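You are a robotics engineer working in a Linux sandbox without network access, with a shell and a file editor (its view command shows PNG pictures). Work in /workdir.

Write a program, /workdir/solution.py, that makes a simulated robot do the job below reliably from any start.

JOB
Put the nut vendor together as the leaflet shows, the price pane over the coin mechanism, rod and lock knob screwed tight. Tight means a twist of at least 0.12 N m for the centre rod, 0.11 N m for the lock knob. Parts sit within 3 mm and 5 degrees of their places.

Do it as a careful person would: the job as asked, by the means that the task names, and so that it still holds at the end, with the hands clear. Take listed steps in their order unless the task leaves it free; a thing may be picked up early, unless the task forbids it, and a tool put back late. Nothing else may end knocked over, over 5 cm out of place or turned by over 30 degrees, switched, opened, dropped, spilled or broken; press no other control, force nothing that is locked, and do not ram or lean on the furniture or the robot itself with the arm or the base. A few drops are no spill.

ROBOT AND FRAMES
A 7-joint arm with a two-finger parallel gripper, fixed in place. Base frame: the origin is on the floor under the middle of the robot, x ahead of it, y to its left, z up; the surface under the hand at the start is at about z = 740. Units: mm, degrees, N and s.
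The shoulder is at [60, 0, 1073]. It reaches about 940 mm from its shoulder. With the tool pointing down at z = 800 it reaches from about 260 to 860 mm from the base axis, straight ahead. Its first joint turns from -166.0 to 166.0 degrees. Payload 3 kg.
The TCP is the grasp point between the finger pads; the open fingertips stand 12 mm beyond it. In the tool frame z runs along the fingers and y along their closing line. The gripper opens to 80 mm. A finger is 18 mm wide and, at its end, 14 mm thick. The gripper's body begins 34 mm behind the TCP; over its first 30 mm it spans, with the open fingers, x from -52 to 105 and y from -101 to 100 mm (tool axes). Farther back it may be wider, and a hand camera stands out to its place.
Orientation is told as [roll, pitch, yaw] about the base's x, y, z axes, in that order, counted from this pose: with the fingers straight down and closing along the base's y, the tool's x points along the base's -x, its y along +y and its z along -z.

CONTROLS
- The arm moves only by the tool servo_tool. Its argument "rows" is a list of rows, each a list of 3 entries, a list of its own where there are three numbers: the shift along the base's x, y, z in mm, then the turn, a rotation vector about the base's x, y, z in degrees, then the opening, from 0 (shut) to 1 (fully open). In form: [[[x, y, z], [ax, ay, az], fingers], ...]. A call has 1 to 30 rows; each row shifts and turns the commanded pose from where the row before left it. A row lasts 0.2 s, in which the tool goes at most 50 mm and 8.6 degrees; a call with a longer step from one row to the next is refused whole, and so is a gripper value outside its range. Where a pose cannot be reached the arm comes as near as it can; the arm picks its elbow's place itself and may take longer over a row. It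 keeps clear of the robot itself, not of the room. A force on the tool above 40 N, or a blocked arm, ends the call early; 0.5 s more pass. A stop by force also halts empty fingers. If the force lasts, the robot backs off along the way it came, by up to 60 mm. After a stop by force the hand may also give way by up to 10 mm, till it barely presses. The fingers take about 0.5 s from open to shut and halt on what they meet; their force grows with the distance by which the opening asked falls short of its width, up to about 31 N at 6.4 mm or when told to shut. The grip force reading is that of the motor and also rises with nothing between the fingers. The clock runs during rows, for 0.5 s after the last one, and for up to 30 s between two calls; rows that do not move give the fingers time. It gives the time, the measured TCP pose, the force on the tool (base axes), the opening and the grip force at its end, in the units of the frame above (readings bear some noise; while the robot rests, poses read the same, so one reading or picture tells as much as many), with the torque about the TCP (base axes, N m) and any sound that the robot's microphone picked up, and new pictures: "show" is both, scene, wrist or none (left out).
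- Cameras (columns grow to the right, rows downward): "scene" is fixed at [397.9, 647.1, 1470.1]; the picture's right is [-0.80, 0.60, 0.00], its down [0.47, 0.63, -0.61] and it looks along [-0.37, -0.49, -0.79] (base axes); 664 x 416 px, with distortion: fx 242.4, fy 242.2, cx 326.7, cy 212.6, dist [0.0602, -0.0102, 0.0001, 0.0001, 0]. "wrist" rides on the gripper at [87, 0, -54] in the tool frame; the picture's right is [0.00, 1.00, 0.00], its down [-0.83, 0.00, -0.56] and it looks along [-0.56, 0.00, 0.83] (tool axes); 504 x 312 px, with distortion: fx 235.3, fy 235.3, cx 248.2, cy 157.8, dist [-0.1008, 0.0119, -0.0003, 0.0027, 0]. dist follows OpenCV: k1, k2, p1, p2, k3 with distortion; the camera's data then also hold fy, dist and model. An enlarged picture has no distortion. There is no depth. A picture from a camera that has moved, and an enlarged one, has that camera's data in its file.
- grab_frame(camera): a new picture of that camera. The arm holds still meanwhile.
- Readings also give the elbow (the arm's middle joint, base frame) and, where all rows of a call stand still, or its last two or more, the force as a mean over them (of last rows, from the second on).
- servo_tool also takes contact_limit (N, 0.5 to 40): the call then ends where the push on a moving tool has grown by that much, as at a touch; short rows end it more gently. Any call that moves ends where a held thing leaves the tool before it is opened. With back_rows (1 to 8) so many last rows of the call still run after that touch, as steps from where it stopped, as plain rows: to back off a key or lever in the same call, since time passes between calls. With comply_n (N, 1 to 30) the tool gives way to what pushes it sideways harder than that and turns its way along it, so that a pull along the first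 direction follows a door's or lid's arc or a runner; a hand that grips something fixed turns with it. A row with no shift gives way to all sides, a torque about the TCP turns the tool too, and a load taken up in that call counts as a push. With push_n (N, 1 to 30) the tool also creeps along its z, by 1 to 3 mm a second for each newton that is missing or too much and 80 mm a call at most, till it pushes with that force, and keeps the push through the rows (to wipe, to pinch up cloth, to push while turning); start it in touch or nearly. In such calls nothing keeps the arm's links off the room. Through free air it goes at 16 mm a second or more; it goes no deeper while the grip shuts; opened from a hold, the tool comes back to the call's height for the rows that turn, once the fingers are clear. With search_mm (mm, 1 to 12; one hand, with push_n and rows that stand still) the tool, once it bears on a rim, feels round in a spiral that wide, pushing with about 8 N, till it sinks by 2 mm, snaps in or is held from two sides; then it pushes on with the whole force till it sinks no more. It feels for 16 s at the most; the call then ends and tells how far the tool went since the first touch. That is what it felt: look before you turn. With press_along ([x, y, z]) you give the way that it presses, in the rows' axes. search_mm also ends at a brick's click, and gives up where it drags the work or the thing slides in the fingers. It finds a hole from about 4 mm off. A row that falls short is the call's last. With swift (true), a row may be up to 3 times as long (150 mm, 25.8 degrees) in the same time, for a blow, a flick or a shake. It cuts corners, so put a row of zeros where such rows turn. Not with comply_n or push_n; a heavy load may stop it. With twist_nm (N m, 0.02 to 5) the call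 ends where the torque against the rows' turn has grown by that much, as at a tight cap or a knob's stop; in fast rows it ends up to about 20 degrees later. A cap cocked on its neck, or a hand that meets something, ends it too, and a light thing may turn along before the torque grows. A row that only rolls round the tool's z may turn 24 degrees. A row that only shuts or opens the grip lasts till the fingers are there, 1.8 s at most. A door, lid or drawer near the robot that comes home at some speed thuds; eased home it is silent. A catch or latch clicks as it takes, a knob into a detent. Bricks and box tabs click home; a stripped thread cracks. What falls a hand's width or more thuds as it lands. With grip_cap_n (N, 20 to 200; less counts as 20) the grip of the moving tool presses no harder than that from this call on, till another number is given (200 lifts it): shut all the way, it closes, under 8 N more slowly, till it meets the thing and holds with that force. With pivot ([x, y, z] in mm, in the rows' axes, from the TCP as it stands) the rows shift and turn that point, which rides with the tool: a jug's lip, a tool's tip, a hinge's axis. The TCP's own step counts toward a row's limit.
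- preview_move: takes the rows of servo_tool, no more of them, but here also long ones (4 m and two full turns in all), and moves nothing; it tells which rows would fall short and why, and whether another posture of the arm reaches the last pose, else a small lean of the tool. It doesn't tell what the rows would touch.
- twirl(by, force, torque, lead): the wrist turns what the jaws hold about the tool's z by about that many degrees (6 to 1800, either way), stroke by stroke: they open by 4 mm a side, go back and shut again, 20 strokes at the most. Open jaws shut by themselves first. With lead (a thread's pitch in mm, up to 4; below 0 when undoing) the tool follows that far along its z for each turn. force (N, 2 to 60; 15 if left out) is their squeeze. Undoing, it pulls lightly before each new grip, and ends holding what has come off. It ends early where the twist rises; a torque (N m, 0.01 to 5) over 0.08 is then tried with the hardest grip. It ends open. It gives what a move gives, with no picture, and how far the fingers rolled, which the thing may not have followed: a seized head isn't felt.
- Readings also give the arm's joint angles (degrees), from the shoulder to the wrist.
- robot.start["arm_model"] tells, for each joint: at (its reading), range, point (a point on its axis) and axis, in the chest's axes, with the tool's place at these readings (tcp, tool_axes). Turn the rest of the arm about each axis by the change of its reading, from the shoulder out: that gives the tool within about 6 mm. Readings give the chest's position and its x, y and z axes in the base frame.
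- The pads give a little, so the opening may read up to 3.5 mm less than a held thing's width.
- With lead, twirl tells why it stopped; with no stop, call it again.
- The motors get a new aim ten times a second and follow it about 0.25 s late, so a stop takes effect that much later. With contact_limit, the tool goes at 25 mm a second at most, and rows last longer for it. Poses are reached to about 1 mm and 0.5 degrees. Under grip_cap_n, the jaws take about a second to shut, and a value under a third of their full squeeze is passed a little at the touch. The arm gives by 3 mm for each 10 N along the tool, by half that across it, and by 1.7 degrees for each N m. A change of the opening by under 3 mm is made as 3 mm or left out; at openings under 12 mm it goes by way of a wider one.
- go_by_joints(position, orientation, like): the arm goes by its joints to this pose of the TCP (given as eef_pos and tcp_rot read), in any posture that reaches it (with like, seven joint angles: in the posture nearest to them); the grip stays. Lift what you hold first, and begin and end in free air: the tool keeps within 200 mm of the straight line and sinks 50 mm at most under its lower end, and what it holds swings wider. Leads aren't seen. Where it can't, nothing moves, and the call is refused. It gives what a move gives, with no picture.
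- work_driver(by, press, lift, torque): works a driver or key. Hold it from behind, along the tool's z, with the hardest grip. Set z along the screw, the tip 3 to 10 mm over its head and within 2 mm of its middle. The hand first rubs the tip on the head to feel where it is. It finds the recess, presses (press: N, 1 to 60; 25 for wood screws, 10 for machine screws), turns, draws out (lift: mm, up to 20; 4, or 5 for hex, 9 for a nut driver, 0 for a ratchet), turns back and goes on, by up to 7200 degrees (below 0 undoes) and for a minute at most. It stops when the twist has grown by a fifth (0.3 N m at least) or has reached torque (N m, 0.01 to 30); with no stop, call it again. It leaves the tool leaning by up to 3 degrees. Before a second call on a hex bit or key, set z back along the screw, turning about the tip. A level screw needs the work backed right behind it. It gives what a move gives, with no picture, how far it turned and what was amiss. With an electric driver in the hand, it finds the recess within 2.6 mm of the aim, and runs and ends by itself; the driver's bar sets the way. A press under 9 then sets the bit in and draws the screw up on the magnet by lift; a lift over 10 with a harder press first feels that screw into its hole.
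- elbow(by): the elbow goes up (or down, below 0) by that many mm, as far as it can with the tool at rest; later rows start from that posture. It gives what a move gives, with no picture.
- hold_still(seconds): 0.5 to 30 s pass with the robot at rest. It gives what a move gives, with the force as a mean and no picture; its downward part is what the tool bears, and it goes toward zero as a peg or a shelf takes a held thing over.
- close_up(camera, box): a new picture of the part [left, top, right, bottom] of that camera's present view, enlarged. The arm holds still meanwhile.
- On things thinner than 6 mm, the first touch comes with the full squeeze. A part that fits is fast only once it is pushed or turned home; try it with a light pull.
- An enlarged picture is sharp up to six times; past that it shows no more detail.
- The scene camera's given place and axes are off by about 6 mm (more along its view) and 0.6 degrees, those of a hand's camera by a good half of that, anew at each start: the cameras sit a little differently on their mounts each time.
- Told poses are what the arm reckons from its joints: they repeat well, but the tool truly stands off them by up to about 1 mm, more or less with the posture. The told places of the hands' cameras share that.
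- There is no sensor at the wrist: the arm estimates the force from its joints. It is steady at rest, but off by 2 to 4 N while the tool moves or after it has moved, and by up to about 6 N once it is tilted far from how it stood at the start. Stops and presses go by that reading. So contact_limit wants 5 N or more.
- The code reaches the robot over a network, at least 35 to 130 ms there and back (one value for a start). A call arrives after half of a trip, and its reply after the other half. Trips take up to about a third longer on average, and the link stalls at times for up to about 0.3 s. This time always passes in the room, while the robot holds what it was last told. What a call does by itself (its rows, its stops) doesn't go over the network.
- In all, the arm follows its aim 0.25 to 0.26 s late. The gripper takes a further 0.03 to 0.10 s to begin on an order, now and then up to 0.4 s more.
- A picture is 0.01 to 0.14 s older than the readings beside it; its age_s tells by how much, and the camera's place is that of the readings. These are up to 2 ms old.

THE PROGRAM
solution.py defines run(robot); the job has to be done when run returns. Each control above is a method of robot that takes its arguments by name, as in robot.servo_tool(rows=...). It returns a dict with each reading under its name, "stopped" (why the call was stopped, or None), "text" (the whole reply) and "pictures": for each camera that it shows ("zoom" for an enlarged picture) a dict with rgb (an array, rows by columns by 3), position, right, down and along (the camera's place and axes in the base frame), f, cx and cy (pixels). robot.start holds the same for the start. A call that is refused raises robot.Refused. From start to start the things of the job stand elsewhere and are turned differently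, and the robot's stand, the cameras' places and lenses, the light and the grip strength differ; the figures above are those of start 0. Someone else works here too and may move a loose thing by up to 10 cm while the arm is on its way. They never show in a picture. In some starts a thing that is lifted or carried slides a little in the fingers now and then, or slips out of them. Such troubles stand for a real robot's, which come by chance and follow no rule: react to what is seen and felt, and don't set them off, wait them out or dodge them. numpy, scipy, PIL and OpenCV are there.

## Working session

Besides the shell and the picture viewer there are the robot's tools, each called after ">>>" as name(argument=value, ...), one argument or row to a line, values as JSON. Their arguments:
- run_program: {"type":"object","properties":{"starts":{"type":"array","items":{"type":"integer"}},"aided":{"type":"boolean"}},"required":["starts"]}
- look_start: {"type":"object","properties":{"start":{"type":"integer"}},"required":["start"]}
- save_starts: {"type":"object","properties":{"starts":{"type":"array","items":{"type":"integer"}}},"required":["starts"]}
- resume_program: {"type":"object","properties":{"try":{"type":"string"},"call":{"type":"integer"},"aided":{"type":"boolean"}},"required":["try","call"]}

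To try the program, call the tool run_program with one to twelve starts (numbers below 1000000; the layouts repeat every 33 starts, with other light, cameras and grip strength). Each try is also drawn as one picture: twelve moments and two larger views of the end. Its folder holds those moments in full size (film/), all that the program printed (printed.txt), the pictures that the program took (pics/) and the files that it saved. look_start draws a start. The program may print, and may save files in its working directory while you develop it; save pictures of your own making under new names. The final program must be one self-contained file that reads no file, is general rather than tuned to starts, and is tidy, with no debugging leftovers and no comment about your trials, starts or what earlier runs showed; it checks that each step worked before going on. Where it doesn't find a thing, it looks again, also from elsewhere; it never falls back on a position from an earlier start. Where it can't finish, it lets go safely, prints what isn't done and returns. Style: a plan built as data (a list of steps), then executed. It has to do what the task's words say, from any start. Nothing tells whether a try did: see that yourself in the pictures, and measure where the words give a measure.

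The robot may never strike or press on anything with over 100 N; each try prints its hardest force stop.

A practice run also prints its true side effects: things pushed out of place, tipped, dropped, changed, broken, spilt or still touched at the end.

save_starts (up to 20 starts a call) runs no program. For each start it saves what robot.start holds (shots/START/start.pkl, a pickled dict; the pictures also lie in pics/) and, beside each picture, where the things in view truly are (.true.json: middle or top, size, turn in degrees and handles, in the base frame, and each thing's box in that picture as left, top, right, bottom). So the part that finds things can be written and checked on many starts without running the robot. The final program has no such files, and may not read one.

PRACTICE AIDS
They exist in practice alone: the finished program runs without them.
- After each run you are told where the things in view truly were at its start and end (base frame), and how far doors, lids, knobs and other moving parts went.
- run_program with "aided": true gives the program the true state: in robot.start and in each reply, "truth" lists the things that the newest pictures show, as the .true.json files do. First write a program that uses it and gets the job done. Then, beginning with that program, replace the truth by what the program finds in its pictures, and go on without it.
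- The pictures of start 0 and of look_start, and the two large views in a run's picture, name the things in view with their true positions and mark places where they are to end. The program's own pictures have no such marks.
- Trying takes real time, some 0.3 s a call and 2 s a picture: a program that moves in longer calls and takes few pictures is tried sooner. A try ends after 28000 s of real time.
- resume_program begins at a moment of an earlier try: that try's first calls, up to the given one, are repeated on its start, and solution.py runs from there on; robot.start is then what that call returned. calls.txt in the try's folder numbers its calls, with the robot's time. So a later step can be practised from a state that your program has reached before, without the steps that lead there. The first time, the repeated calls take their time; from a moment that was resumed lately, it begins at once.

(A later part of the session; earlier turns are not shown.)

```bash
cd /workdir && cat dev/p4_arm.py; cat dev/t_flat.py; cat tmp/l6.py; cat tmp/l7.py; cat build.sh
```

```text
# ---------------------------------------------------------------- the arm

DOWN = np.diag([-1.0, 1.0, -1.0])
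SHOULDER = np.array([60.0, 0.0, 1073.0])
NEAREST, FARTHEST = 222, 713
UPPER_ARM, FOREARM, WRIST = 326.6, 392.8, 56.0


class Trouble(Exception):
    """A step did not go as it should."""


def tool_pose(at, yaw, tilt=0.0):
    """Fingers down at that yaw; a tilt above 0 raises the camera's side."""
    return frame(turn((0, 0, yaw)) @ turn((0, tilt, 0)) @ DOWN, at)


def bearing(point):
    return np.degrees(np.arctan2(point[1], point[0] - SHOULDER[0]))


def radius(point):
    return np.hypot(point[0] - SHOULDER[0], point[1])


def heading(T):
    return np.degrees(np.arctan2(-T[0, 1], T[1, 1]))


def twist(T):
    """The tool's yaw against the arm's bearing, counted within the last joint's range."""
    return wrap(heading(T) - bearing(T[:3, 3]) - 45) + 45


def stretch(T):
    """The distance from the shoulder to the wrist that the pose takes."""
    d = T[:3, 3] - 207 * T[:3, 2] - SHOULDER
    along = d @ T[:3, 2]
    return np.hypot(norm(d - along * T[:3, 2]) - 88, along)


def wrist_of(T):
    """Where the forearm ends with the tool at T, and the direction of the hinge there."""
    top = T[:3, 3] - 207 * T[:3, 2]
    left = unit(np.cross(top - SHOULDER, T[:3, 2]))
    return top - 88 * np.cross(T[:3, 2], left), left


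def wrist_balls(T):
    """The middles of balls of the radius WRIST that wrap the wrist and the forearm's end."""
    wrist, left = wrist_of(T)
    back = unit(UP - unit((wrist - SHOULDER) * (1, 1, 0)))
    offsets = ((0, 0), (40, 0), (78, 0), (78, 70), (50, 150))
    return np.array([T[:3, 3] - 207 * T[:3, 2], *[wrist + aside * left + along * back for aside, along in offsets]])


def bend(T):
    """The angle by which the tool is bent from the forearm's line toward the arm's foot."""
    d = wrist_of(T)[0] - SHOULDER
    inner = np.arccos(np.clip((FOREARM ** 2 + d @ d - UPPER_ARM ** 2) / (2 * FOREARM * norm(d)), -1, 1))
    tool = np.arctan2(T[:2, 2] @ unit(d[:2]), -T[2, 2])
    return np.degrees(np.arccos(-d[2] / norm(d)) - inner - tool) - 12


def reachable(T):
    return NEAREST < stretch(T) < FARTHEST and -108 < twist(T) < 198 and bend(T) > -48


def farther(T, by=2.0):
    """T, shifted away from the arm's foot."""
    return shifted(T, by * unit((T[:3, 3] - SHOULDER) * (1, 1, 0)))


def within_reach(T):
    """T, drawn in toward the arm's foot or pushed out from it as far as it has to be."""
    while stretch(T) > FARTHEST and radius(T[:3, 3]) > 300:
        T = farther(T, -2)
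    while stretch(T) < NEAREST:
        T = farther(T)
    return T


def sweep(A, B, pace):
    """Poses from A to B round the arm's foot, turning the way that the wrist allows."""
    ends = [np.array([radius(T[:3, 3]), bearing(T[:3, 3]), T[2, 3], twist(T)]) for T in (A, B)]
    leans = [Rotation.from_matrix(turn((0, 0, -heading(T))) @ T[:3, :3] @ DOWN).as_rotvec(degrees=True) for T in (A, B)]
    d = ends[1] - ends[0]
    length = norm(np.array([d[0], np.radians(d[1]) * max(ends[0][0], ends[1][0]), d[2]]))
    n = int(max(length / 42, norm(np.r_[d[1] + d[3], leans[1] - leans[0]]) / 7.7) / pace) + 1
    out = []
    for share in np.arange(1, n + 1) / n:
        r, b, z, t = ends[0] + share * d
        lean = leans[0] + share * (leans[1] - leans[0])
        out.append(frame(turn((0, 0, b + t)) @ turn(lean) @ DOWN,
                         (SHOULDER[0] + r * np.cos(np.radians(b)), r * np.sin(np.radians(b)), z)))
    return out


def step_between(A, B):
    """The shift and the turn that lead from pose A to pose B."""
    return np.r_[B[:3, 3] - A[:3, 3], turn_between(A, B)]


def part_way(A, B, share):
    return nudged(A, share * step_between(A, B), A[:3, 3])


def line(A, B, step=40.0):
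    """Poses from A to B on a straight line."""
    move = step_between(A, B)
    n = int(max(norm(move[:3]) / step, norm(move[3:]) / min(7.8, step))) + 1
    return [part_way(A, B, k / n) for k in range(1, n + 1)]


def eased(start, poses):
    """The poses with a slow first and last row; none if they go nowhere."""
    if norm(step_between(start, poses[-1])) < 0.01:
        return []
    return [part_way(start, poses[0], 0.3), *poses[:-1], part_way([start, *poses][-2], poses[-1], 0.7), poses[-1]]


class Arm:
    """Keeps the measured pose and the commanded one, and turns poses into rows."""

    def __init__(self, robot):
        self.robot, self.opening = robot, 80.0
        self.read(robot.start)
        self.aim = self.pose

    def read(self, reply):
        turned = Rotation.from_euler("xyz", reply["tcp_rot"], degrees=True).as_matrix()
        self.pose = frame(turned @ DOWN, reply["eef_pos"])
        self.width, self.joints = reply["width"], reply["joint angles"]
        return reply["stopped"]

    def call(self, control, **arguments):
        """Works a control of the robot; gives the reason if it was stopped."""
        try:
            return self.read(control(**arguments))
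        except self.robot.Refused as refusal:
            raise Trouble(f"the robot refused a move ({refusal})") from None

    @property
    def at(self):
        return self.pose[:3, 3]

    def rows(self, poses):
        return [[(B[:3, 3] - A[:3, 3]).tolist(), turn_between(A, B).tolist(), self.opening / 80]
                for A, B in zip([self.aim, *poses], poses)]

    def follow(self, poses, **options):
        """Goes through the poses; gives the reason if it was stopped."""
        for k in range(0, len(poses), 30):
            stopped = self.call(self.robot.servo_tool, rows=self.rows(poses[k:k + 30]), **options)
            self.aim = poses[k:k + 30][-1]
            if stopped or "push_n" in options or norm(self.at - self.aim[:3, 3]) > 8:
                self.aim = self.pose
                return stopped
        return None

    def move(self, T, step=40.0, **options):
        return self.follow(line(self.aim, T, step), **options)

    def shift(self, by, step=40.0, **options):
        return self.move(shifted(self.aim, by), step, **options)

    def roll(self, by, step=7.8, **options):
        return self.move(nudged(self.aim, np.r_[0, 0, 0, by * UP], self.aim[:3, 3]), step, **options)

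    def fingers(self, opening, **options):
        self.opening = float(np.clip(opening, 0, 80))
        self.follow([self.aim], **options)

    def twirl(self, by, squeeze, torque, pitch):
        """Screws a part on; gives whether the twist rose to the torque."""
        stopped = self.call(self.robot.twirl, by=by, force=squeeze, torque=torque, lead=pitch)
        self.aim, self.opening = self.pose, self.width
        return "rose to the torque" in (stopped or "")

    def wound_up(self, limit):
        """Whether the elbow has drifted to one side by more than the limit, or the wrist is past its working range."""
        drift = np.abs([self.joints[0] - bearing(self.at), self.joints[2]]).max()
        return drift > limit or not -114 < twist(self.pose) < 204 or abs(self.joints[6] + twist(self.pose)) > 120

    def unwind(self, T):
        """Goes by the joints to a pose in free air, with the elbow straight up; a wide swing is made in stages."""
        angles = Rotation.from_matrix(T[:3, :3] @ DOWN).as_euler("xyz", degrees=True).tolist()
        usual = np.array([bearing(T[:3, 3]), 0, 0, 120, 0, 60, -twist(T)])
        share = 1.0
        for _ in range(8):
            try:
                like = self.joints + share * (usual - self.joints)
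                self.call(self.robot.go_by_joints, position=T[:3, 3].tolist(), orientation=angles, like=like.tolist())
            except Trouble:
                share /= 2
                continue
            self.aim = self.pose
            if share == 1:
                return
            share = 1.0

    def error(self, T, point=(0, 0, 0)):
        """The shift of a point of the tool, and the turn, that are missing to the pose T."""
        return np.r_[apply(T, point) - apply(self.pose, point), turn_between(self.pose, T)]

    def corrected(self, T):
        """The aim that should bring the tool to T, given how far it now lags its aim."""
        return nudged(T, self.error(self.aim), T[:3, 3])

    def land(self, T, point=(0, 0, 0)):
        """Brings a point of the tool exactly to where the pose T has it.

        The joints stick on very small moves, so each correction comes down from a little hop.
        """
        for k in range(12):
            error = self.error(T, point)
            if norm(error[:2]) <= 0.25 + 0.025 * k and abs(error[2]) <= 1.0 and norm(error[3:]) <= 0.5 + 0.02 * k:
                break
            aim = nudged(self.aim, max(0.35, 0.9 - 0.25 * k) * error, apply(self.aim, point))
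            stopped = self.follow([*line(self.aim, shifted(aim, 5 * UP)), shifted(aim, 2.5 * UP), aim])
            if stopped:
                return stopped
        return None
def _truth(b,near):
    b.overlook(near); rep=b.robot.grab_frame(camera='wrist'); t=rep['truth']; t=t['things'] if isinstance(t,dict) else t
    t=min([x for x in t if 'pane' in x['name'] and 'rack' not in x['name']],key=lambda x:norm(np.array(x['centre'])-near))
    return t
def run(robot):
    b=Fitter(_Robot(robot)); b.take_stock(); a=b.arm
    part=min(b.all(PANE),key=lambda p:radius(p.middle))
    g=b.approach(part,Target(None,part.pose,0),[]); b.take(part,g)
    part.shape=Shape([square(130,0,3)]); places=b.free_places(part,120); part.shape=PANE.shape
    for P in places:
        Ts=[P@pose(yaw=y)@pose(0,25,0)@part.shape.resting(22) for y in (0,180)]
        Ts=[T for T in Ts if strain(T@g.tool,45)<5 and clearance(T@g.tool,13,b.others(part))>5]
        if Ts: break
    b.lay_down(Ts[0]); t=_truth(b,P[:3,3]); print('laid',t['centre'],t['yaw'],t['tilt'],'room',b.room(part,P))
    _save(b,30); print('call',b.robot.n)
    for k,(depth,opening) in enumerate(((1,50),(2.5,50),(5,50),(2.5,0))):
        c=np.array(t['centre']); part.pose=pose(*c[:2],TABLE,t['yaw'])@part.shape.resting(90)
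        Ts=[tool_pose((*c[:2],TABLE+3+11.5),t['yaw']+y) for y in (0,90,180,270)]
        T=min(Ts,key=lambda T:strain(T,45)+crowding(clearance(T,opening,b.others(part))))
        a.opening=opening; b.dip_to(shifted(T,20*UP)); f0=a.force
        a.move(a.corrected(shifted(T,-depth*UP)),4); f1=a.force; z=a.at[2]-TABLE
        way=(1 if k%2==0 else -1); d=unit((SHOULDER-c)*(1,1,0))*25*way; p0=a.pose
        a.move(nudged(a.aim,np.r_[d,0,0,20*way],a.aim[:3,3]),4); f2=a.force; mv=step_between(p0,a.pose)
        a.shift(30*UP,8); n=_truth(b,c+d)
        print(depth,opening,'z',round(z,1),'F',f0,f1,f2,'hand',mv[[0,1,5]].round(1),'pane',(np.array(n['centre'])-c)[:2],wrap(n['yaw']-t['yaw'],180)); t=n
    b.stand_clear()
exec(open('/workdir/tmp/pv.py').read().split("if __name__")[0])
D=[d for d in all_drops() if d['new']['tilt']>40][int(sys.argv[1])::2]
for d in D:
    n=d['new']; b=state(f"/workdir/runs/{d['run']}/state{20+d['j']}.pkl")
    pane=[t for t in b.things if t.shape.clear and norm(t.pose[:3,3]-d['belief'][:3,3])<1][0]
    f=max((match_fallen(d['V'][2:],PANE,l,b.ground(d['middle'],d['O']),d['O']) for l in (76,90)),key=lambda f:f.share)
    pane.pose=f.pose; pane.carrier=None; pane.kind=PRICE_PANE
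    edge=b.chart.near_side(b.chart.table); t0=time.time()
    for k,spot in enumerate(press_spots(pane.pose)):
        s=Slideway(b,pane,spot,edge); way=s.nodes()
        if way: break
    im=np.dstack([b.chart.table*60,b.chart.table*110,b.chart.table*60]).astype(np.uint8); im=cv2.resize(im,None,fx=2,fy=2,interpolation=0)
    def poly(p,c): cv2.polylines(im,[cv2.convexHull(((p[:,:2]-Chart.ORIGIN)/2).astype(np.int32))],True,c,1)
    for t in b.things: poly(t.corners,(255,255,255) if t is not pane else (0,0,255))
    try:
        
        if not way: raise Trouble('none')
        print('spot',k,'r',round(radius(pane.middle)),[ (p:=max(PRESSES,key=lambda w:min(press_room(x,w,s.others) for x in l)-abs(w[1])/20),round(min(press_room(x,p,s.others) for x in l),1)) for l in s.legs(way)])
        legs=list(s.legs(way))
        for k,leg in enumerate(legs):
            for T in leg[1:]: poly(apply(T@s.lying,s.footprint),[(0,255,255),(255,200,0),(255,0,255)][k%3])
        print(d['run'],d['j'],len(way),[len(l) for l in legs],'touch',sum(s.overlaps(n).any() for n in way),f'{time.time()-t0:.0f}s',s.room.cache_info().currsize,flush=True)
    except Trouble as e: print(d['run'],d['j'],e,f'{time.time()-t0:.0f}s',s.room.cache_info().currsize,s.overlaps.cache_info().currsize,flush=True)
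    cv2.circle(im,tuple(((SHOULDER[:2]-Chart.ORIGIN)/2).astype(int).tolist()),4,(0,0,255),-1)
    im=im[100:650,200:800] if n['centre'][1]<0 else im[400:950,200:800]
    cv2.imwrite(f"/workdir/tmp/w_{d['run'][9:]}_{d['j']}.png",im)
import cv2,numpy as np,glob
I=[cv2.resize(cv2.imread(f),None,fx=.65,fy=.65,interpolation=cv2.INTER_AREA) for f in sorted(glob.glob('/workdir/tmp/w_*.png'))]; I+=[0*I[0]]*(8-len(I))
cv2.imwrite('/workdir/tmp/m.png',np.vstack([np.hstack(I[:4]),np.hstack(I[4:8])]))
#!/bin/bash
# build.sh [test file]: dev build; build.sh final: clean build
cd /workdir/dev
if [ "$1" = final ]; then cat p[0-9]_*.py > ../solution.py; else cat p[0-9]_*.py tail.py $@ > ../solution.py; fi
python3 -m py_compile ../solution.py
```

```bash
cd /workdir && cat dev/p5_bench.py | sed -n 1,540p | cut -c1-200 | head -300
```

```text
# ---------------------------------------------------------------- finding things

CELL = 4.0


def colour_classes(view):
    """Masks of the picture's colours, judged against the green of the table."""
    log = np.log(np.maximum(view.smooth, 0) + 4)
    green = log[..., 1] - (log[..., 0] + log[..., 2]) / 2
    table = (green > 0.11) & (green < 0.27) & (np.abs(log[..., 0] - log[..., 2]) < 0.28)
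    if table.mean() < 0.03:
        return None
    log = log - np.median(log[table], 0)
    a, b, light = log[..., 0] - log[..., 1], log[..., 2] - log[..., 1], log.max(-1)
    plain = (a > 0.075) & (a < 0.33) & (b > 0.02) & (b < 0.35)
    yellow = (b < -0.65) & (a < 0.28 - 0.2 * b)
    return {"table": (np.abs(a) < 0.08) & (np.abs(b) < 0.08),
            "red": (a > 0.38) & (b > -0.1) & (b < 0.3),
            "orange": (b < -0.42) & (a > 0.3 - 0.2 * b),
            "yellow": yellow,
            "glass": (b > 0.05) & (a > -0.02) & (a < b - 0.02) | yellow,
            "wood": (a > 0.26) & (a < 0.56) & (b < -0.06) & (b > -0.5),
            "blue": (b > 0.3) & (a < 0.08),
            "white": plain & (light > 0.3),
            "paper": plain & (light > -0.05),
            "dark": plain & (light < -0.08),
            "grey": plain | (light < -0.9)}


def silhouette(view, items):
    """A mask of the pixels that the shapes cover."""
    mask = np.zeros(view.rgb.shape[:2], np.uint8)
    for shape, T in items:
        for prism in shape.prisms:
            if not prism.cut:
                pixels = np.clip(view.project(apply(T, prism.corners)), -3000, 3000)
                cv2.fillConvexPoly(mask, cv2.convexHull(np.round(pixels).astype(np.int32)), 1)
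    return cv2.dilate(mask, np.ones((5, 5), np.uint8)) > 0


def largest_patch(mask, opening):
    """The convex outline (cells) of a mask's largest piece."""
    mask = cv2.morphologyEx(mask.astype(np.uint8), cv2.MORPH_OPEN, np.ones((opening, opening), np.uint8))
    contours = cv2.findContours(mask, cv2.RETR_EXTERNAL, cv2.CHAIN_APPROX_SIMPLE)[0]
    return cv2.convexHull(max(contours, key=cv2.contourArea)) if contours else None


class Chart:
    """What wide views show, laid out on a level grid round the robot."""

    ORIGIN, SIZE = np.array([-500.0, -1100.0]), (420, 550)

    def __init__(self, views, table=None):
        self.views = [(view, classes) for view, classes in zip(views, map(colour_classes, views)) if classes]
        self.xy = self.ORIGIN + CELL * np.stack(np.meshgrid(*map(np.arange, self.SIZE)), -1)
        self.table = table
        if table is None:
            self.table = np.zeros(self.xy.shape[:2], np.uint8)
            outline = largest_patch(self.layer("table", 0) > 0.4, 7)
            if outline is not None:
                cv2.fillConvexPoly(self.table, outline, 1)

    def layer(self, colour, height, others=()):
        """How surely each cell shows the colour at that height, leaving out what the others hide."""
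        points = np.dstack([self.xy, np.full(self.xy.shape[:2], TABLE + height)])
        total, weight = np.zeros((2, *points.shape[:2]))
        for view, classes in self.views:
            free = ~silhouette(view, [*view.screens, *others])
            pair = np.dstack([classes[colour] & free, free]).astype(np.float32)
            got = cv2.remap(pair, view.project(points).astype(np.float32), None, cv2.INTER_LINEAR)
            steep = unit(view.eye - points)[..., 2] ** 4
            total, weight = total + steep * got[..., 0], weight + steep * got[..., 1]
        return (total / (weight + 0.01)).astype(np.float32)

    def on_table(self, point):
        cell = np.round((point[:2] - self.ORIGIN) / CELL).astype(int)
        return (cell >= 0).all() and (cell < self.SIZE).all() and self.table[cell[1], cell[0]] > 0

    def candidates(self, kind, others, level, count=7):
        """Rough poses at which the colours suggest such a part, the likeliest first."""
        width, length, middle, height = kind.patch
        layer = self.layer(kind.colour, level - TABLE + height, others)
        layer *= cv2.erode(self.table, np.ones((7, 7), np.uint8))
        half = int(np.hypot(width, length) / 2 / CELL) + 5
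        offsets = CELL * np.stack(np.meshgrid(*[np.arange(-half, half + 1)] * 2), -1)
        yaws = np.arange(0, 90 if width == length else 180, 10)
        scores = []
        for yaw in yaws:
            beyond = (np.abs(offsets @ pose(yaw=yaw)[:2, :2]) - (width / 2, length / 2)).max(-1)
            inside, ring = beyond <= 0, (beyond > 2) & (beyond < 16)
            scores.append(cv2.filter2D(layer, -1, inside / inside.sum() - 0.7 * ring / ring.sum()))
        best, yaw = np.max(scores, 0), yaws[np.argmax(scores, 0)]
        best[norm(self.xy - SHOULDER[:2]) > 930] = 0
        for shape, T in others:
            if shape is LEAFLET.shape:
                local = (self.xy - T[:2, 3]) @ T[:2, :2]
                best[((local > shape.low[:2] - 25) & (local < shape.high[:2] + 25)).all(-1)] = 0
        for _ in range(count):
            cell = np.unravel_index(best.argmax(), best.shape)
            if best[cell] < 0.08:
                return
            yield pose(*self.xy[cell], level, yaw[cell]) @ pose(0, -middle)
            best[norm(self.xy - self.xy[cell]) < 20 + 0.5 * max(width, length)] = 0

    def near_side(self, mask):
        """The pose of that side of a mask's largest piece which faces the robot; None if there is no long one."""
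        outline = largest_patch(mask, 3)
        if outline is None:
            return None
        corners = self.ORIGIN + CELL * cv2.approxPolyDP(outline, 3, True)[:, 0]
        sides = [((a + b) / 2, b - a) for a, b in zip(corners, np.roll(corners, -1, 0))]
        middle, along = max(sides, key=lambda side: np.linalg.det([side[1], unit(side[0] - SHOULDER[:2])]))
        return pose(*middle, TABLE, np.degrees(np.arctan2(along[1], along[0]))) if norm(along) > 200 else None

    def leaflet(self):
        """The pose of the leaflet's lower edge."""
        paper = ((self.layer("paper", 0) > 0.45) & (self.table > 0)).astype(np.uint8)
        return self.near_side(cv2.morphologyEx(paper, cv2.MORPH_CLOSE, np.ones((3, 3), np.uint8)))


class Thing:
    """A part, where it stood at first and is now believed to be, the level on which it stands and what it stands in."""

    def __init__(self, kind, T, level=TABLE, carrier=None):
        self.kind, self.shape, self.first = kind, kind.shape, T
        self.pose, self.level, self.carrier = T, level, carrier
        self.astray = False

    @property
    def root(self):
        return self.carrier.root if self.carrier else self

    @property
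    def middle(self):
        return apply(self.pose, self.shape.middle)

    @property
    def corners(self):
        return apply(self.pose, self.shape.corners)


def ring_pose(r, angle, z, tilt):
    return tool_pose((SHOULDER[0] + r * np.cos(np.radians(angle)), r * np.sin(np.radians(angle)), z), angle, tilt)


class Bench:
    """The arm, its camera and all that is known of the things on the table."""

    def __init__(self, robot):
        self.robot, self.arm = robot, Arm(robot)
        self.lens = robot.start["pictures"]["wrist"]
        self.camera = inv(self.arm.pose) @ View(self.lens).told
        self.mount = np.eye(4)
        self.things, self.chart = [], None
        self.held, self.in_hand = None, None

    def all(self, kind):
        return [thing for thing in self.things if thing.kind is kind]

    def others(self, *left_out):
        """Shapes and poses of the things, but for the given ones."""
        if self.held:
            self.held.pose = self.arm.pose @ self.in_hand
        return [(thing.shape, thing.pose) for thing in self.things if thing not in left_out]

    def relocate(self, thing, T):
        """Notes a thing's new pose; what stands in it goes along."""
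        for rider in self.things:
            if rider.carrier is thing:
                self.relocate(rider, T @ inv(thing.pose) @ rider.pose)
        thing.pose = T

    @contextlib.contextmanager
    def supposing(self):
        """Lets things be moved in thought; afterwards they are noted where they were."""
        noted = [(thing.pose, thing.level, thing.carrier) for thing in self.things]
        try:
            yield
        finally:
            for thing, state in zip(self.things, noted):
                thing.pose, thing.level, thing.carrier = state

    # ------------------------------------------------------------ moving

    def headroom(self, T):
        """How far the tool must rise from T to pass well over everything."""
        fingers = apply(T, finger_shape(round(self.arm.opening)).corners)
        pieces = [fingers, *[apply(T, prism.corners) for prism in PALM.prisms]]
        pieces += [middle + WRIST * SIX_WAYS for middle in wrist_balls(T)]
        if self.held:
            pieces.append(apply(T @ self.in_hand, self.held.shape.corners))
        rise = TABLE + 25 - min(piece[:, 2].min() for piece in pieces)
        for shape, place in self.others(self.held):
            back = inv(upright(place, place[2, 3]))
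            for piece in pieces:
                q = apply(back, piece)
                under = ((q.min(0) - 15 < shape.highs) & (q.max(0) + 15 > shape.lows))[:, :2].all(1)
                if under.any():
                    rise = max(rise, shape.highs[under, 2].max() + 18 - q[:, 2].min())
        return rise

    def route(self, goal):
        """Poses that lead up, over everything on the way, and down to the goal; a squat load is kept low."""
        start = self.arm.aim
        pace = 0.7 if self.held else 1
        climb = 22 if self.held and not self.held.shape.tall else 0
        gain = max(0, goal[2, 3] - start[2, 3])
        path = [start, *sweep(start, shifted(goal, (start[2, 3] - goal[2, 3]) * UP), pace)]
        needs = [max(z + self.headroom(within_reach(shifted(T, z * UP))) for z in {0, gain}) for T in path[1:]]
        needs = np.maximum.accumulate([0, *needs, gain])
        rises = [(needs[k + 1:] - climb * np.arange(len(path) - k)).max() for k in range(len(path))]
        path = [within_reach(shifted(T, rise * UP)) for T, rise in zip(path, rises)]
        across = [T for A, B in zip(path, path[1:]) for T in line(A, B, 49)]
        poses = []
        for leg in (line(start, path[0]), across, line(path[-1], goal)):
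            poses += eased((poses or [start])[-1], leg)
        return poses

    def unwind(self):
        """Rises well over everything and brings the joints back to their usual posture."""
        arm = self.arm
        clear = shifted(arm.aim, max(0, self.headroom(arm.aim)) * UP)
        high = shifted(arm.aim, (TABLE + (500 if self.held else 420) - arm.aim[2, 3]) * UP)
        high = farther(high, np.clip(radius(arm.at), 400, 600) - radius(arm.at))
        arm.follow(eased(arm.aim, [*line(arm.aim, within_reach(clear)), *line(within_reach(clear), high)]))
        arm.unwind(nudged(high, np.r_[0, 0, 0, (45 - twist(high)) * UP], high[:3, 3]))

    def travel(self, goal):
        """Goes to the goal; if the arm falls short, it tries once more from its usual posture."""
        arm = self.arm
        for unwinding in (arm.wound_up(80 if self.held else 35), True):
            if unwinding:
                self.unwind()
            stopped = arm.follow(self.route(goal))
            if stopped:
                raise Trouble(f"the arm was stopped on its way ({stopped})")
            if norm(arm.error(goal)) < 6:
                return
        raise Trouble("the arm cannot get to its goal")

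    def dip_to(self, goal):
        """Goes to a goal that may lie between taller things, feeling its way down there; False if it meets one."""
        depth = self.headroom(goal) - 15
        self.travel(within_reach(shifted(goal, depth * UP)) if depth > 0 else goal)
        return depth <= 0 or not self.arm.move(goal, 8, contact_limit=10)

    def aimed(self, point, distance, turned, tilt):
        """The tool's pose whose camera looks at the point from that distance."""
        T = tool_pose((0, 0, 0), bearing(point) + turned, tilt)
        return shifted(T, point - apply(T @ self.camera, (0, 0, distance)))

    def go_above(self, T):
        """Goes to T, or as near to it as the arm's reach and the things below allow."""
        self.travel(within_reach(shifted(T, max(0, self.headroom(T)) * UP)))

    def overlook(self, point, turned=0):
        """Goes high over the point, to see it from as straight above as the arm allows."""
        poses = [self.aimed(point, (TABLE + 420 - point[2]) / np.cos(np.radians(34 - tilt)), turned, tilt)
                 for tilt in (30, 22, 14, 6, -2, -10)]
        self.travel(within_reach(next((T for T in poses if stretch(T) < 660), poses[-1])))

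    # ------------------------------------------------------------ looking

    def pixels(self, points):
        """Where the points lie in the hand camera's plain picture."""
        q = apply(inv(self.arm.pose @ self.camera @ self.mount), points)
        q = q[:, :2] / np.maximum(q[:, 2:], 20)
        square_radius = np.minimum((q ** 2).sum(1, keepdims=True), 2)
        k1, k2 = self.lens["dist"][:2]
        q = q * (1 + k1 * square_radius + k2 * square_radius ** 2)
        return q * self.lens["f"] + (self.lens["cx"], self.lens["cy"])

    def picture(self, points=None, margin=8.0):
        """A view from the hand, enlarged so that it just holds the points with a margin (mm)."""
        size = np.array(self.lens["rgb"].shape[1::-1], float)
        middle, half = size / 2, size / 2
        if points is not None:
            around = margin * np.array([(1, 0, 0), (-1, 0, 0), (0, 1, 0), (0, -1, 0)])
            at = np.clip(self.pixels((points[:, None] + around).reshape(-1, 3)), 0, size)
            half = size / 2 * np.clip((np.ptp(at, axis=0) / size).max(), 1 / 6, 1)
            middle = np.clip((at.min(0) + at.max(0)) / 2, half, size - half)
        box = np.clip(np.r_[middle - half, middle + half], 0, np.r_[size, size]).round(1).tolist()
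        shot = self.robot.close_up(camera="wrist", box=box)["pictures"]["zoom"]
        return View(shot, self.mount, [(finger_shape(round(self.arm.width)), self.arm.pose)])

    def in_good_view(self, points):
        eye = self.arm.pose @ self.camera
        q = apply(inv(eye), points)
        steep = unit(eye[:3, 3] - points)[:, 2].min() > 0.8
        return steep and q[:, 2].min() > 150 and (np.abs(q[:, :2] / q[:, 2:] + (0, 0.12)) < (0.75, 0.38)).all()

    def inspect(self, kind, rough, others, turned=0):
        """Takes a close look at a place where such a part may stand."""
        corners = apply(rough, kind.shape.corners)
        if turned or not self.in_good_view(corners):
            self.overlook(corners.mean(0), turned)
        slack = ON_TABLE if self.all(BODY) else UNCALIBRATED
        return match(self.picture(corners, 30), kind, rough, 24, others, any_yaw=True, slack=slack)
```

```bash
cd /workdir && sed -n 301,540p dev/p5_bench.py; cat dev/tail.py
```

```text
    def find(self, kind, chart, others, turned=0, level=TABLE):
        """The pose of such a part among what the chart suggests, or None."""
        for rough in chart.candidates(kind, others, level):
            found = self.inspect(kind, rough, others, turned)
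            if found.share >= kind.enough and found.points > 30:
                return found.pose
        return None

    def draw_chart(self, offset=0):
        """Looks over the whole table, from an inner ring of places and then from an outer one."""
        views = []
        way = 1 if bearing(self.arm.at) < 0 else -1
        for angle in way * np.arange(-80, 81, 40) + offset:
            self.travel(ring_pose(400, angle, 1170, 20))
            views.append(self.picture())
        self.chart = Chart(views)
        for angle in way * np.arange(104, -105, -26) + offset:
            if self.chart.on_table(ring_pose(720, angle, 0, 0)[:3, 3]):
                self.travel(ring_pose(650, angle, 1130, 14))
                views.append(self.picture())
        self.chart = Chart(views)

    def calibrate(self, body):
        """Finds how the camera really sits on the hand, from views of the body from four sides."""
        views = []
        body.pose = upright(body.pose, TABLE)
        for turned, tilt, distance in ((170, 28, 285), (90, 0, 285), (10, -20, 285), (-80, 0, 285), (0, 25, 370)):
            T = self.aimed(body.middle, distance, turned, tilt)
            T = T if reachable(T) else self.aimed(body.middle, distance, turned, tilt / 4 + 8)
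            if reachable(T):
                self.go_above(T)
                views.append(self.picture(body.corners))
        seen = [match(view, BODY, body.pose, 14, slack=UNCALIBRATED).pose for view in views]

        def mount(values):
            return frame(turn(values[3:6]), values[:3])

        def place(k, values):
            T = shifted(nudged(body.pose, values[6:12], body.middle), values[12 + 3 * k:15 + 3 * k])
            return views[k].pose @ inv(views[k].told @ mount(values)) @ T

        slack = np.r_[3, 3, 3, 0.3, 0.3, 0.3, ON_TABLE, [0.25] * 3 * len(views)]
        values = np.r_[np.zeros(12), np.ravel([T[:3, 3] - body.pose[:3, 3] for T in seen])]
        items = [(view, body.shape, functools.partial(place, k), ()) for k, view in enumerate(views)]
        values, good, counts = adjust(items, slack, values, (6, 5, 4, 3, 2, 1.5, 1.5))
        if len(views) < 2 or good.sum() < 0.4 * counts.sum():
            raise Trouble("the camera could not be calibrated on the body")
        self.mount, body.pose = mount(values), nudged(body.pose, values[6:12], body.middle)
        for view, _ in self.chart.views:
            view.pose = view.told @ self.mount

    def yellowness(self, pane, views):
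        """The share of yellow where a pane at that pose would bear the price label."""
        label = apply(pane, [(x, 0, z) for x in range(-36, 37, 6) for z in range(50, 79, 4)])
        total, weight = 0.0, 0.02
        for view, classes in views:
            at = view.project(label)
            u, v = np.round(at[view.within(at) & ~view.hidden(label)]).astype(int).T
            facing = abs(unit(view.eye - label[0]) @ pane[:3, 1]) * view.scale(label[0]) / len(label)
            total, weight = total + facing * classes["yellow"][v, u].sum(), weight + facing * len(u)
        return total / weight

    def add(self, kind, T):
        """Notes a thing, and with a rack the parts that stand in it."""
        thing = Thing(kind, T)
        self.things.append(thing)
        if kind is POST_RACK:
            self.things += [Thing(POST, T @ pose(x, y, 5), TABLE + 5, thing) for x, y in POST_HOLES]
            self.things.append(Thing(ROD, T @ pose(*ROD_HOLE, 5), TABLE + 5, thing))
        if kind is PANE_RACK:
            places = sorted((T @ pose(0, y, 5) for y in SLOTS), key=lambda at: -self.yellowness(at, self.chart.views))
            self.things += [Thing(PANE if k else PRICE_PANE, at, TABLE + 5, thing) for k, at in enumerate(places)]
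        return thing

    def take_stock(self):
        """Finds all parts; what is missed is looked for again from other places."""
        missing = [BODY, LID, DECK, POST_RACK, PANE_RACK, DRAWER, WHEEL, COVER, SLEEVE, SLEEVE, SLEEVE, MECHANISM, KNOB]
        for offset, turned in ((0, 0), (13, 50), (-9, -50)):
            self.draw_chart(offset)
            leaflet = None if self.all(LEAFLET) else self.chart.leaflet()
            if leaflet is not None:
                self.add(LEAFLET, leaflet)
            for kind in list(missing):
                T = self.find(kind, self.chart, self.others(), turned)
                if T is not None:
                    missing.remove(kind)
                    thing = self.add(kind, T)
                    if kind is BODY:
                        self.calibrate(thing)
            if not missing:
                return
        raise Trouble("not found: " + ", ".join(kind.name for kind in missing))

    def recheck(self, thing, span=6):
        """Looks at a thing where it should stand and notes its exact pose; False if it is gone, None if hidden."""
        view = self.picture(thing.corners, span + 2)
        found = match(view, thing.kind, upright(thing.pose, thing.level), span, self.others(thing))
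        if found.points < 40 or (self.held and found.points < 250 and found.share < 0.8):
            return None
        if found.share < thing.kind.enough:
            return False
        self.relocate(thing, found.pose)
        return True

    def locate(self, thing):
        """Makes sure where a thing stands, with a free view of it."""
        self.overlook(thing.middle)
        if not self.recheck(thing, 12):
            self.seek(thing)

    def room(self, thing, T):
        """The distance from the thing's footprint, were it at T, to the other things; 0 near the table's edge."""
        shape = thing.shape
        if not all(map(self.chart.on_table, apply(T, shape.corners + 25 * np.sign(shape.corners))[::2])):
            return 0
        footprint = apply(T, list(itertools.product(*np.linspace(shape.low, shape.high, 8).T[:2], [1.0])))
        return min(other.shape.distance(apply(inv(other.pose), footprint))
                   for other in self.things if other is not thing and not other.carrier)

    def free_places(self, part, ample=70):
        """Poses on the table within easy reach where the part has room, near ones with ample room first."""
        yaws = (0, 45, 90, 135) if part.kind.period else (0,)
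        grid = itertools.product(range(360, 700, 40), range(-100, 101, 5), yaws)
        places = [pose(*ring_pose(r, angle, TABLE, 0)[:3, 3], angle + yaw) for r, angle, yaw in grid]
        rooms = [(self.room(part, T), T) for T in places]
        rooms.sort(key=lambda pair: norm(pair[1][:3, 3] - part.middle) / 10 - min(pair[0], ample))
        return [T for room, T in rooms if room > 12]

    def seek(self, thing):
        """Finds a thing that is not where it stood: near that place, else anywhere on the table."""
        group = [other for other in self.things if other.root is thing.root]
        for turned in (0, 70, -60, None):
            if turned is None:
                self.draw_chart(7)
            else:
                self.overlook(thing.middle, turned)
            chart = self.chart if turned is None else Chart([self.picture()], self.chart.table)
            T = self.find(thing.kind, chart, self.others(*group), turned or 0, thing.level)
            if T is not None:
                period = thing.kind.period or 1
                T = T @ pose(yaw=period * round((yaw_of(thing.pose) - yaw_of(T)) / period))
                self.relocate(thing.root, T @ inv(thing.pose) @ thing.root.pose)
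                return
        raise Trouble(f"the {thing.kind.name} cannot be found")

    def ground(self, point, others):
        """A pose on whatever lies uppermost under the point."""
        column = np.r_[point[:2], TABLE] + np.arange(230)[:, None] * UP
        solid = [column[shape.holds(apply(inv(T), column)), 2].max(initial=TABLE)
                 for shape, T in others if not shape.clear]
        return pose(*point[:2], max(solid))

    def views_round(self, middle, size):
        """A view from above and two slanting ones of what lies within `size` of a point."""
        around = middle + (size + 20) * SIX_WAYS
        self.overlook(middle)
        views = [self.picture(around)]
        for turned in (0, 90):
            self.go_above(self.aimed(middle, 300, turned, 0))
            views.append(self.picture(around))
        return views

    def survey(self, part, place):
        """The likeliest pose of a part that lies near the place in any way."""
        size = norm(part.shape.high - part.shape.low) / 2
        views = self.views_round(place[:3, 3] + (0.2 if part.shape.clear else 0.7) * size * UP, size)
        leans = part.kind.leans if part.shape.clear else (0, *part.kind.leans)
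        fits = [match_fallen(views, part.kind, lean, place, self.others(part)) for lean in leans]
        return max(fits, key=lambda found: found.share)

    def fallen_pose(self, part, point):
        """The pose of a part that has fallen near the point, once it is in the middle of the views; else None."""
        fits, enough = [], part.kind.enough_fallen
        while len(fits) < 3:
            found = self.survey(part, self.ground(point, self.others(part)))
            fits.append(found)
            before, point = point, apply(found.pose, part.shape.middle)
            if found.share < 0.7 * enough or (found.share > enough and norm((point - before)[:2]) < 14):
                break
        best = max(fits, key=lambda found: found.share)
        return best.pose if best.share > enough else None

    def way_back(self, part):
        """Points from where a part is believed to be, a little way toward where it first stood."""
        back = (part.first[:3, 3] - part.middle) * (1, 1, 0)
        return [part.middle + length * unit(back) for length in range(0, min(int(norm(back)) + 1, 180), 45)]

    def coloured_places(self, part, near):
        """Where a part's colour shows, near its believed place or anywhere; the look is taken once they are needed."""
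        views = []
        for turned in (0, 90) if near else ():
            self.overlook(np.r_[part.middle[:2], TABLE], turned)
            views.append(self.picture())
        if not near:
            self.draw_chart(7)
        chart = Chart(views, self.chart.table) if near else self.chart
        known = self.others(part, *self.all(POST_RACK), *self.all(PANE_RACK))
        yield from (apply(T, (0, part.kind.patch[2], 0)) for T in chart.candidates(part.kind, known, TABLE, 3))

    def search(self, part, *places):
        """Looks for a fallen part at the places in turn and notes how it lies; False if it is not found."""
        poses = (self.fallen_pose(part, point) for point in itertools.chain(*places))
        T = next((T for T in poses if T is not None), None)
        if T is None:
            return False
        if part.kind is PRICE_PANE:
            views = Chart([self.picture()], self.chart.table).views
            T = max(T, T @ upended(part.shape), key=lambda way_up: self.yellowness(way_up, views))
        if abs(lean_of(T)) < 5:
            T = upright(T, TABLE if T[2, 3] < TABLE + 2 else T[2, 3])
        if not (part.carrier and T[2, 2] == 1 and norm(T[:3, 3] - part.pose[:3, 3]) < 4):
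            part.carrier, part.level = None, T[2, 3]
        part.pose = T
        return True

    def slot_of(self, pane):
        """A pane's first pose on its rack."""
        return inv(self.all(PANE_RACK)[0].first) @ pane.first

    def search_rack(self, pane):
        """Looks whether a pane stands in its slot or leans from about there, and notes it; False if it does neither."""
        rack = self.all(PANE_RACK)[0]
        self.locate(rack)
        slot = rack.pose @ self.slot_of(pane)
        views = self.views_round(apply(slot, pane.shape.middle), 60)
        stances = [(0, 0, lean) for lean in (-5, 0, 5)]
        stances += [(side * y, 13, side * (0.55 * y - 27)) for side in (-1, 1) for y in range(-6, 25, 6)]
        fits = [fit(views, PANE_SIDES, slot @ frame(turn((lean, 0, 0)), (0, y, z)), (1.5, 1.5, 1.5, 2, 0.7, 1),
                    self.others(pane), about=np.zeros(3), axes=slot[:3, :3], reaches=(5, 4, 3, 2.5, 2, 2))
                for y, z, lean in stances]
        found = max(fits, key=lambda found: found.share)
        if found.share < 0.43:
            return False
        pane.pose, pane.carrier = (slot, rack) if abs(lean_of(found.pose)) < 9 else (found.pose, None)
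        pane.level = pane.pose[2, 3]
        return True


# ================================================================ DEV ONLY
import pickle as _pickle, sys as _sys, os as _os, time as _time
_LOG=[]; _T0=_time.time()
def _draw(view,items,others=(),text=None,scale=1):
    im=cv2.resize(np.ascontiguousarray(view.rgb[:,:,::-1]),None,fx=scale,fy=scale,interpolation=cv2.INTER_CUBIC)
    for shape,T in items:
        p,t=view.visible(shape,T,others)
        if not len(p): continue
        at,n=view.lines(T,p,t); off,st=view.edges_near(at,n,1.5)
        for a,o,s in zip(at,off,st):
            q=((a+0.5)*scale-0.5)*16
            cv2.circle(im,(int(q[0]),int(q[1])),10,(0,255,0) if abs(o)<0.9 and s>0.2 else (255,0,255),-1,cv2.LINE_AA,4)
    if text: cv2.putText(im,text,(3,14),0,0.5,(0,255,255),1)
    return im
def _names(): return {id(v.shape):k for k,v in globals().items() if isinstance(v,Kind) and k!='PRICE_PANE'}|{id(v):'='+k for k,v in globals().items() if isinstance(v,Shape)}
def _items(items):
    n=_names(); return [(n[id(s)],T.copy()) for s,T in items if id(s) in n]
class _Robot:
    def __init__(s,r): s._r=r; s.start=r.start; s.Refused=r.Refused; s.n=0; s.npic=0; s.clock=0
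    def __getattr__(s,name):
        f=getattr(s._r,name)
        def g(**k):
            s.n+=1
            try: r=f(**k)
            except s.Refused as e: log('   REFUSED',name,str(e)[:300]); raise
            s.clock=r.get('clock',s.clock)
            if name!='close_up' and 'eef_pos' in r:
                extra=[l for l in r['text'].split('\n') if ':' not in l or l.split(':')[0] not in ('clock','eef_pos','tcp_rot','force','mean force','moment','width','finger_force','joint angles','elbow','chest position','chest axes','stops so far')]
                with open('arm.txt','a') as f_: f_.write(f"{s.n} {r['clock']} {_sys._getframe(4).f_code.co_name}/{_sys._getframe(3).f_code.co_name} {name} {len(k.get('rows',()))} at{r['eef_pos']} rot{r['tcp_rot']} q{np.round(r['joint angles']).astype(int).tolist()} F{r['force']} M{r['moment']} w{r['width']} {' | '.join(extra)[:300]}\n")
            if r.get('stopped'): log(f'   #{s.n} stop:',r['stopped'][:70])
            if name=='close_up': s.npic+=1; s.last=r['pictures']['zoom']
            return r
        return g
VERBOSE=True
_rd=Arm.read
def _read(self,reply): self.reply=reply; self.force=np.array(reply['force']); return _rd(self,reply)
Arm.read=_read
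_lastview=[None]
_pic=Bench.picture
def _picture(self,*a,**k):
    v=_pic(self,*a,**k); v.n=self.robot.n; _lastview[0]=v
    with open('log.pkl','ab') as f: _pickle.dump(dict(n=v.n,pic=self.robot.last,T=self.arm.pose,w=self.arm.width,mount=self.mount,by=_sys._getframe(1).f_code.co_name),f)
    return v
Bench.picture=_picture
def _note(tag,views,shape,prior,others,r,**more):
    name=_names().get(id(shape),'?'); v=views[0]; d=r.pose[:3,3]-prior[:3,3]
    txt=f"{v.n} {tag} {name} {r.share:.2f}/{r.points}"
    log('   ',txt,'at',r.pose[:3,3].round(1),round(yaw_of(r.pose),1),'d',d.round(2),turn_between(prior,r.pose).round(1))
    _os.makedirs('dbg',exist_ok=True); cv2.imwrite(f'dbg/{v.n:04d}_{tag}_{name.strip("=")}.jpg',_draw(v,[(shape,r.pose)],others,txt),[1,92])
    with open('fits.pkl','ab') as f: _pickle.dump(dict(n=[v.n for v in views],tag=tag,name=name,prior=prior,others=_items(others),pose=r.pose,share=r.share,points=r.points,**more),f)
_match,_fit=match,fit; _depth=[0]
def match(view,kind,rough,span,others=(),**k):
    _depth[0]+=1
    try: r=_match(view,kind,rough,span,others,**k)
    finally: _depth[0]-=1
    _note(_sys._getframe(1).f_code.co_name,[view],kind.shape,rough,others,r,span=span,k=k); return r
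def fit(views,shape,prior,slack,others=(),**k):
    r=_fit(views,shape,prior,slack,others,**k)
    if not _depth[0] and _sys._getframe(1).f_code.co_name not in ('look_at_part','look_at_pane'): _note(_sys._getframe(1).f_code.co_name,views,shape,prior,others,r,slack=slack,k=k)
    return r
np.set_printoptions(suppress=True,linewidth=200)

_slip=Fitter.look_in_hand
def _look_in_hand(self,*a):
    prior=self.arm.pose@self.in_hand; _slip(self,*a); T=self.arm.pose@self.in_hand; v=_lastview[0]; o=self.others(self.held)
    p,t=v.visible(self.held.shape,T,o); sh=0
    if len(p): off,st=v.edges_near(*v.lines(T,p,t),1.5); sh=np.mean((abs(off)<0.9)&(st>0.2))
    _note('inhand',[v],self.held.shape,prior,o,Fit(T,sh,len(p)),tool=self.arm.pose)
Fitter.look_in_hand=_look_in_hand
def log(*a):
    with open('log.txt','a') as f: print(*a,file=f)
def _wrap(cls,name,show):
    f=getattr(cls,name)
    def g(self,*a,**k):
        r=f(self,*a,**k); t=show(self,a,r)
        if t: log(f'  #{self.robot.n} {name}',t)
        return r
    setattr(cls,name,g)
_wrap(Fitter,'approach',lambda b,a,g: g and f"cost {g.cost:.1f} at{g.grip.at} tilt {np.degrees(np.arcsin(g.tool[2,0])):.0f} skew {g.grip.skew} tw {twist(a[0].pose@g.pick):.0f}>{twist(a[1].pose@pose(yaw=g.turn)@g.tool):.0f} st {stretch(a[0].pose@g.pick):.0f} early {g.early}")
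_wrap(Fitter,'take',lambda b,a,r: f"width {b.gripped} F{b.arm.force}")
_wrap(Fitter,'insert',lambda b,a,r: f"{'JAM ' if r>2.5 else ''}left {r:.1f} off{a[3]} F{b.arm.force}")
_wrap(Fitter,'sits',lambda b,a,r: str(r))
_wrap(Bench,'seek',lambda b,a,r: f"SEEK {a[0].kind.name} {a[0].middle.round(0)}")
_wrap(Bench,'unwind',lambda b,a,r: str(np.round(b.arm.joints)))
_wrap(Fitter,'set_aside',lambda b,a,r: f"ASIDE {a[0].kind.name} {r} {a[0].middle.round()}")
_wrap(Fitter,'slide_rack',lambda b,a,r: f"SLIDE {(inv(a[0].root.first)@a[0].root.pose)[:2,3].round(1)} {yaw_of(inv(a[0].root.first)@a[0].root.pose):.1f}")
_wrap(Fitter,'mouth',lambda b,a,r: b.held.shape.clear and f"{(inv(a[0].pose)@r)[:2,3].round(2)} {yaw_of(inv(a[0].pose)@r):.2f}")
_wrap(Arm,'land',lambda b,a,r: str(b.error(*a[:2]).round(2)))
_wrap(Bench,'dip_to',lambda b,a,r: (b.headroom(a[0])>15 or not r) and f'{r} {b.headroom(a[0]):.0f}')
_wrap(Arm,'twirl',lambda b,a,r: f"{r} rolled {b.reply.get('fingers rolled')} at {b.at}")
_ti=Trouble.__init__
def _tinit(self,msg): _ti(self,msg); log('TROUBLE',msg)
Trouble.__init__=_tinit
_se=View.strip_end
def _strip_end(v,point,across,*a):
    e=_se(v,point,across,*a); s=(e-point)@unit(np.cross(point-v.eye,across)); im=np.ascontiguousarray(v.rgb[:,:,::-1]).copy()
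    for q,c in ((point,(0,0,255)),(e,(0,255,255))):
        for y in (-3,3): cv2.circle(im,tuple(np.round(v.project(q+y*across)).astype(int).tolist()),2,c,-1)
    cv2.putText(im,f'{v.n} {s:.2f}',(3,14),0,0.5,(0,255,255),1); _os.makedirs('dbg',exist_ok=True); cv2.imwrite(f'dbg/{v.n:04d}_end.jpg',im); log('    end',v.n,round(s,2)); return e
View.strip_end=_strip_end
def _save(b,k):
    ix={id(t):i for i,t in enumerate(b.things)}; names={id(v):n for n,v in globals().items() if isinstance(v,Kind)}
    d=dict(things=[(names[id(t.kind)],t.pose,ix.get(id(t.carrier))) for t in b.things],levels=[t.level for t in b.things],firsts=[t.first for t in b.things],mount=b.mount,camera=b.camera,lens=b.lens,
           aim=b.arm.aim,opening=b.arm.opening,table=b.chart.table,n=b.robot.n,k=k)
    _pickle.dump(d,open(f'state{k}.pkl','wb'))
def _restore(robot):
    "resume: /workdir/resume.txt holds the path of a state file"
    d=_pickle.load(open(open('/workdir/resume.txt').read().strip(),'rb'))
    r=_Robot(robot); r.n=d['n']; rep=r.hold_still(seconds=0.5)
    r.start=dict(rep,pictures=dict(wrist=d['lens'])); b=Fitter(r)
    b.things=[Thing(globals()[n],T) for n,T,_ in d['things']]
    for t,(_,_,c) in zip(b.things,d['things']): t.carrier=None if c is None else b.things[c]
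    for t,z in zip(b.things,d.get('levels') or [t.pose[2,3] for t in b.things]): t.level=z
    for t,T in zip(b.things,d.get('firsts',())): t.first=T
    b.mount=d['mount']; b.camera=d['camera']; b.arm.aim=d['aim']; b.arm.opening=d['opening']
    b.chart=Chart([],d['table']); return b,d['k']
_mf=match_fallen
def match_fallen(views,kind,lean,place,others):
    _depth[0]+=1
    try: r=_mf(views,kind,lean,place,others)
    finally: _depth[0]-=1
    name=_names()[id(kind.shape)]; txt=f"{views[0].n} {name} {lean} {r.share:.2f}/{r.points} lean {lean_of(r.pose):.0f}"
    log('    fallen',txt,(apply(r.pose,kind.shape.middle)-(0,0,TABLE)).round(1),'place',(place[:3,3]-(0,0,TABLE)).round())
    _os.makedirs('dbg',exist_ok=True); cv2.imwrite(f'dbg/{views[0].n:04d}_fallen_{name}_{lean}.jpg',np.hstack([_draw(v,[(kind.shape.all_round,r.pose)],others,txt) for v in views]),[1,92])
    with open('fits.pkl','ab') as f: _pickle.dump(dict(n=[v.n for v in views],tag='fallen',name=name,lean=lean,prior=place,others=_items(others),pose=r.pose,share=r.share,points=r.points),f)
    return r
_wrap(Bench,'search',lambda b,a,r: f"SEARCH {a[0].kind.name} {r} lean {lean_of(a[0].pose):.0f} {(a[0].middle-(0,0,TABLE)).round()} carrier {a[0].carrier and a[0].carrier.kind.name}")
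_ld=Fitter.lay_down
def _lay_down(b,T): log(f'  #{b.robot.n} lay_down lean {lean_of(b.home.pose):.0f}>{lean_of(T):.0f} tilt {np.degrees(np.arcsin((b.home.pose@b.grasp.tool)[2,0])):.0f}>{np.degrees(np.arcsin((T@b.grasp.tool)[2,0])):.0f} grip {b.grasp.grip.at} at',T[:3,3].round()); _ld(b,T)
Fitter.lay_down=_lay_down
```

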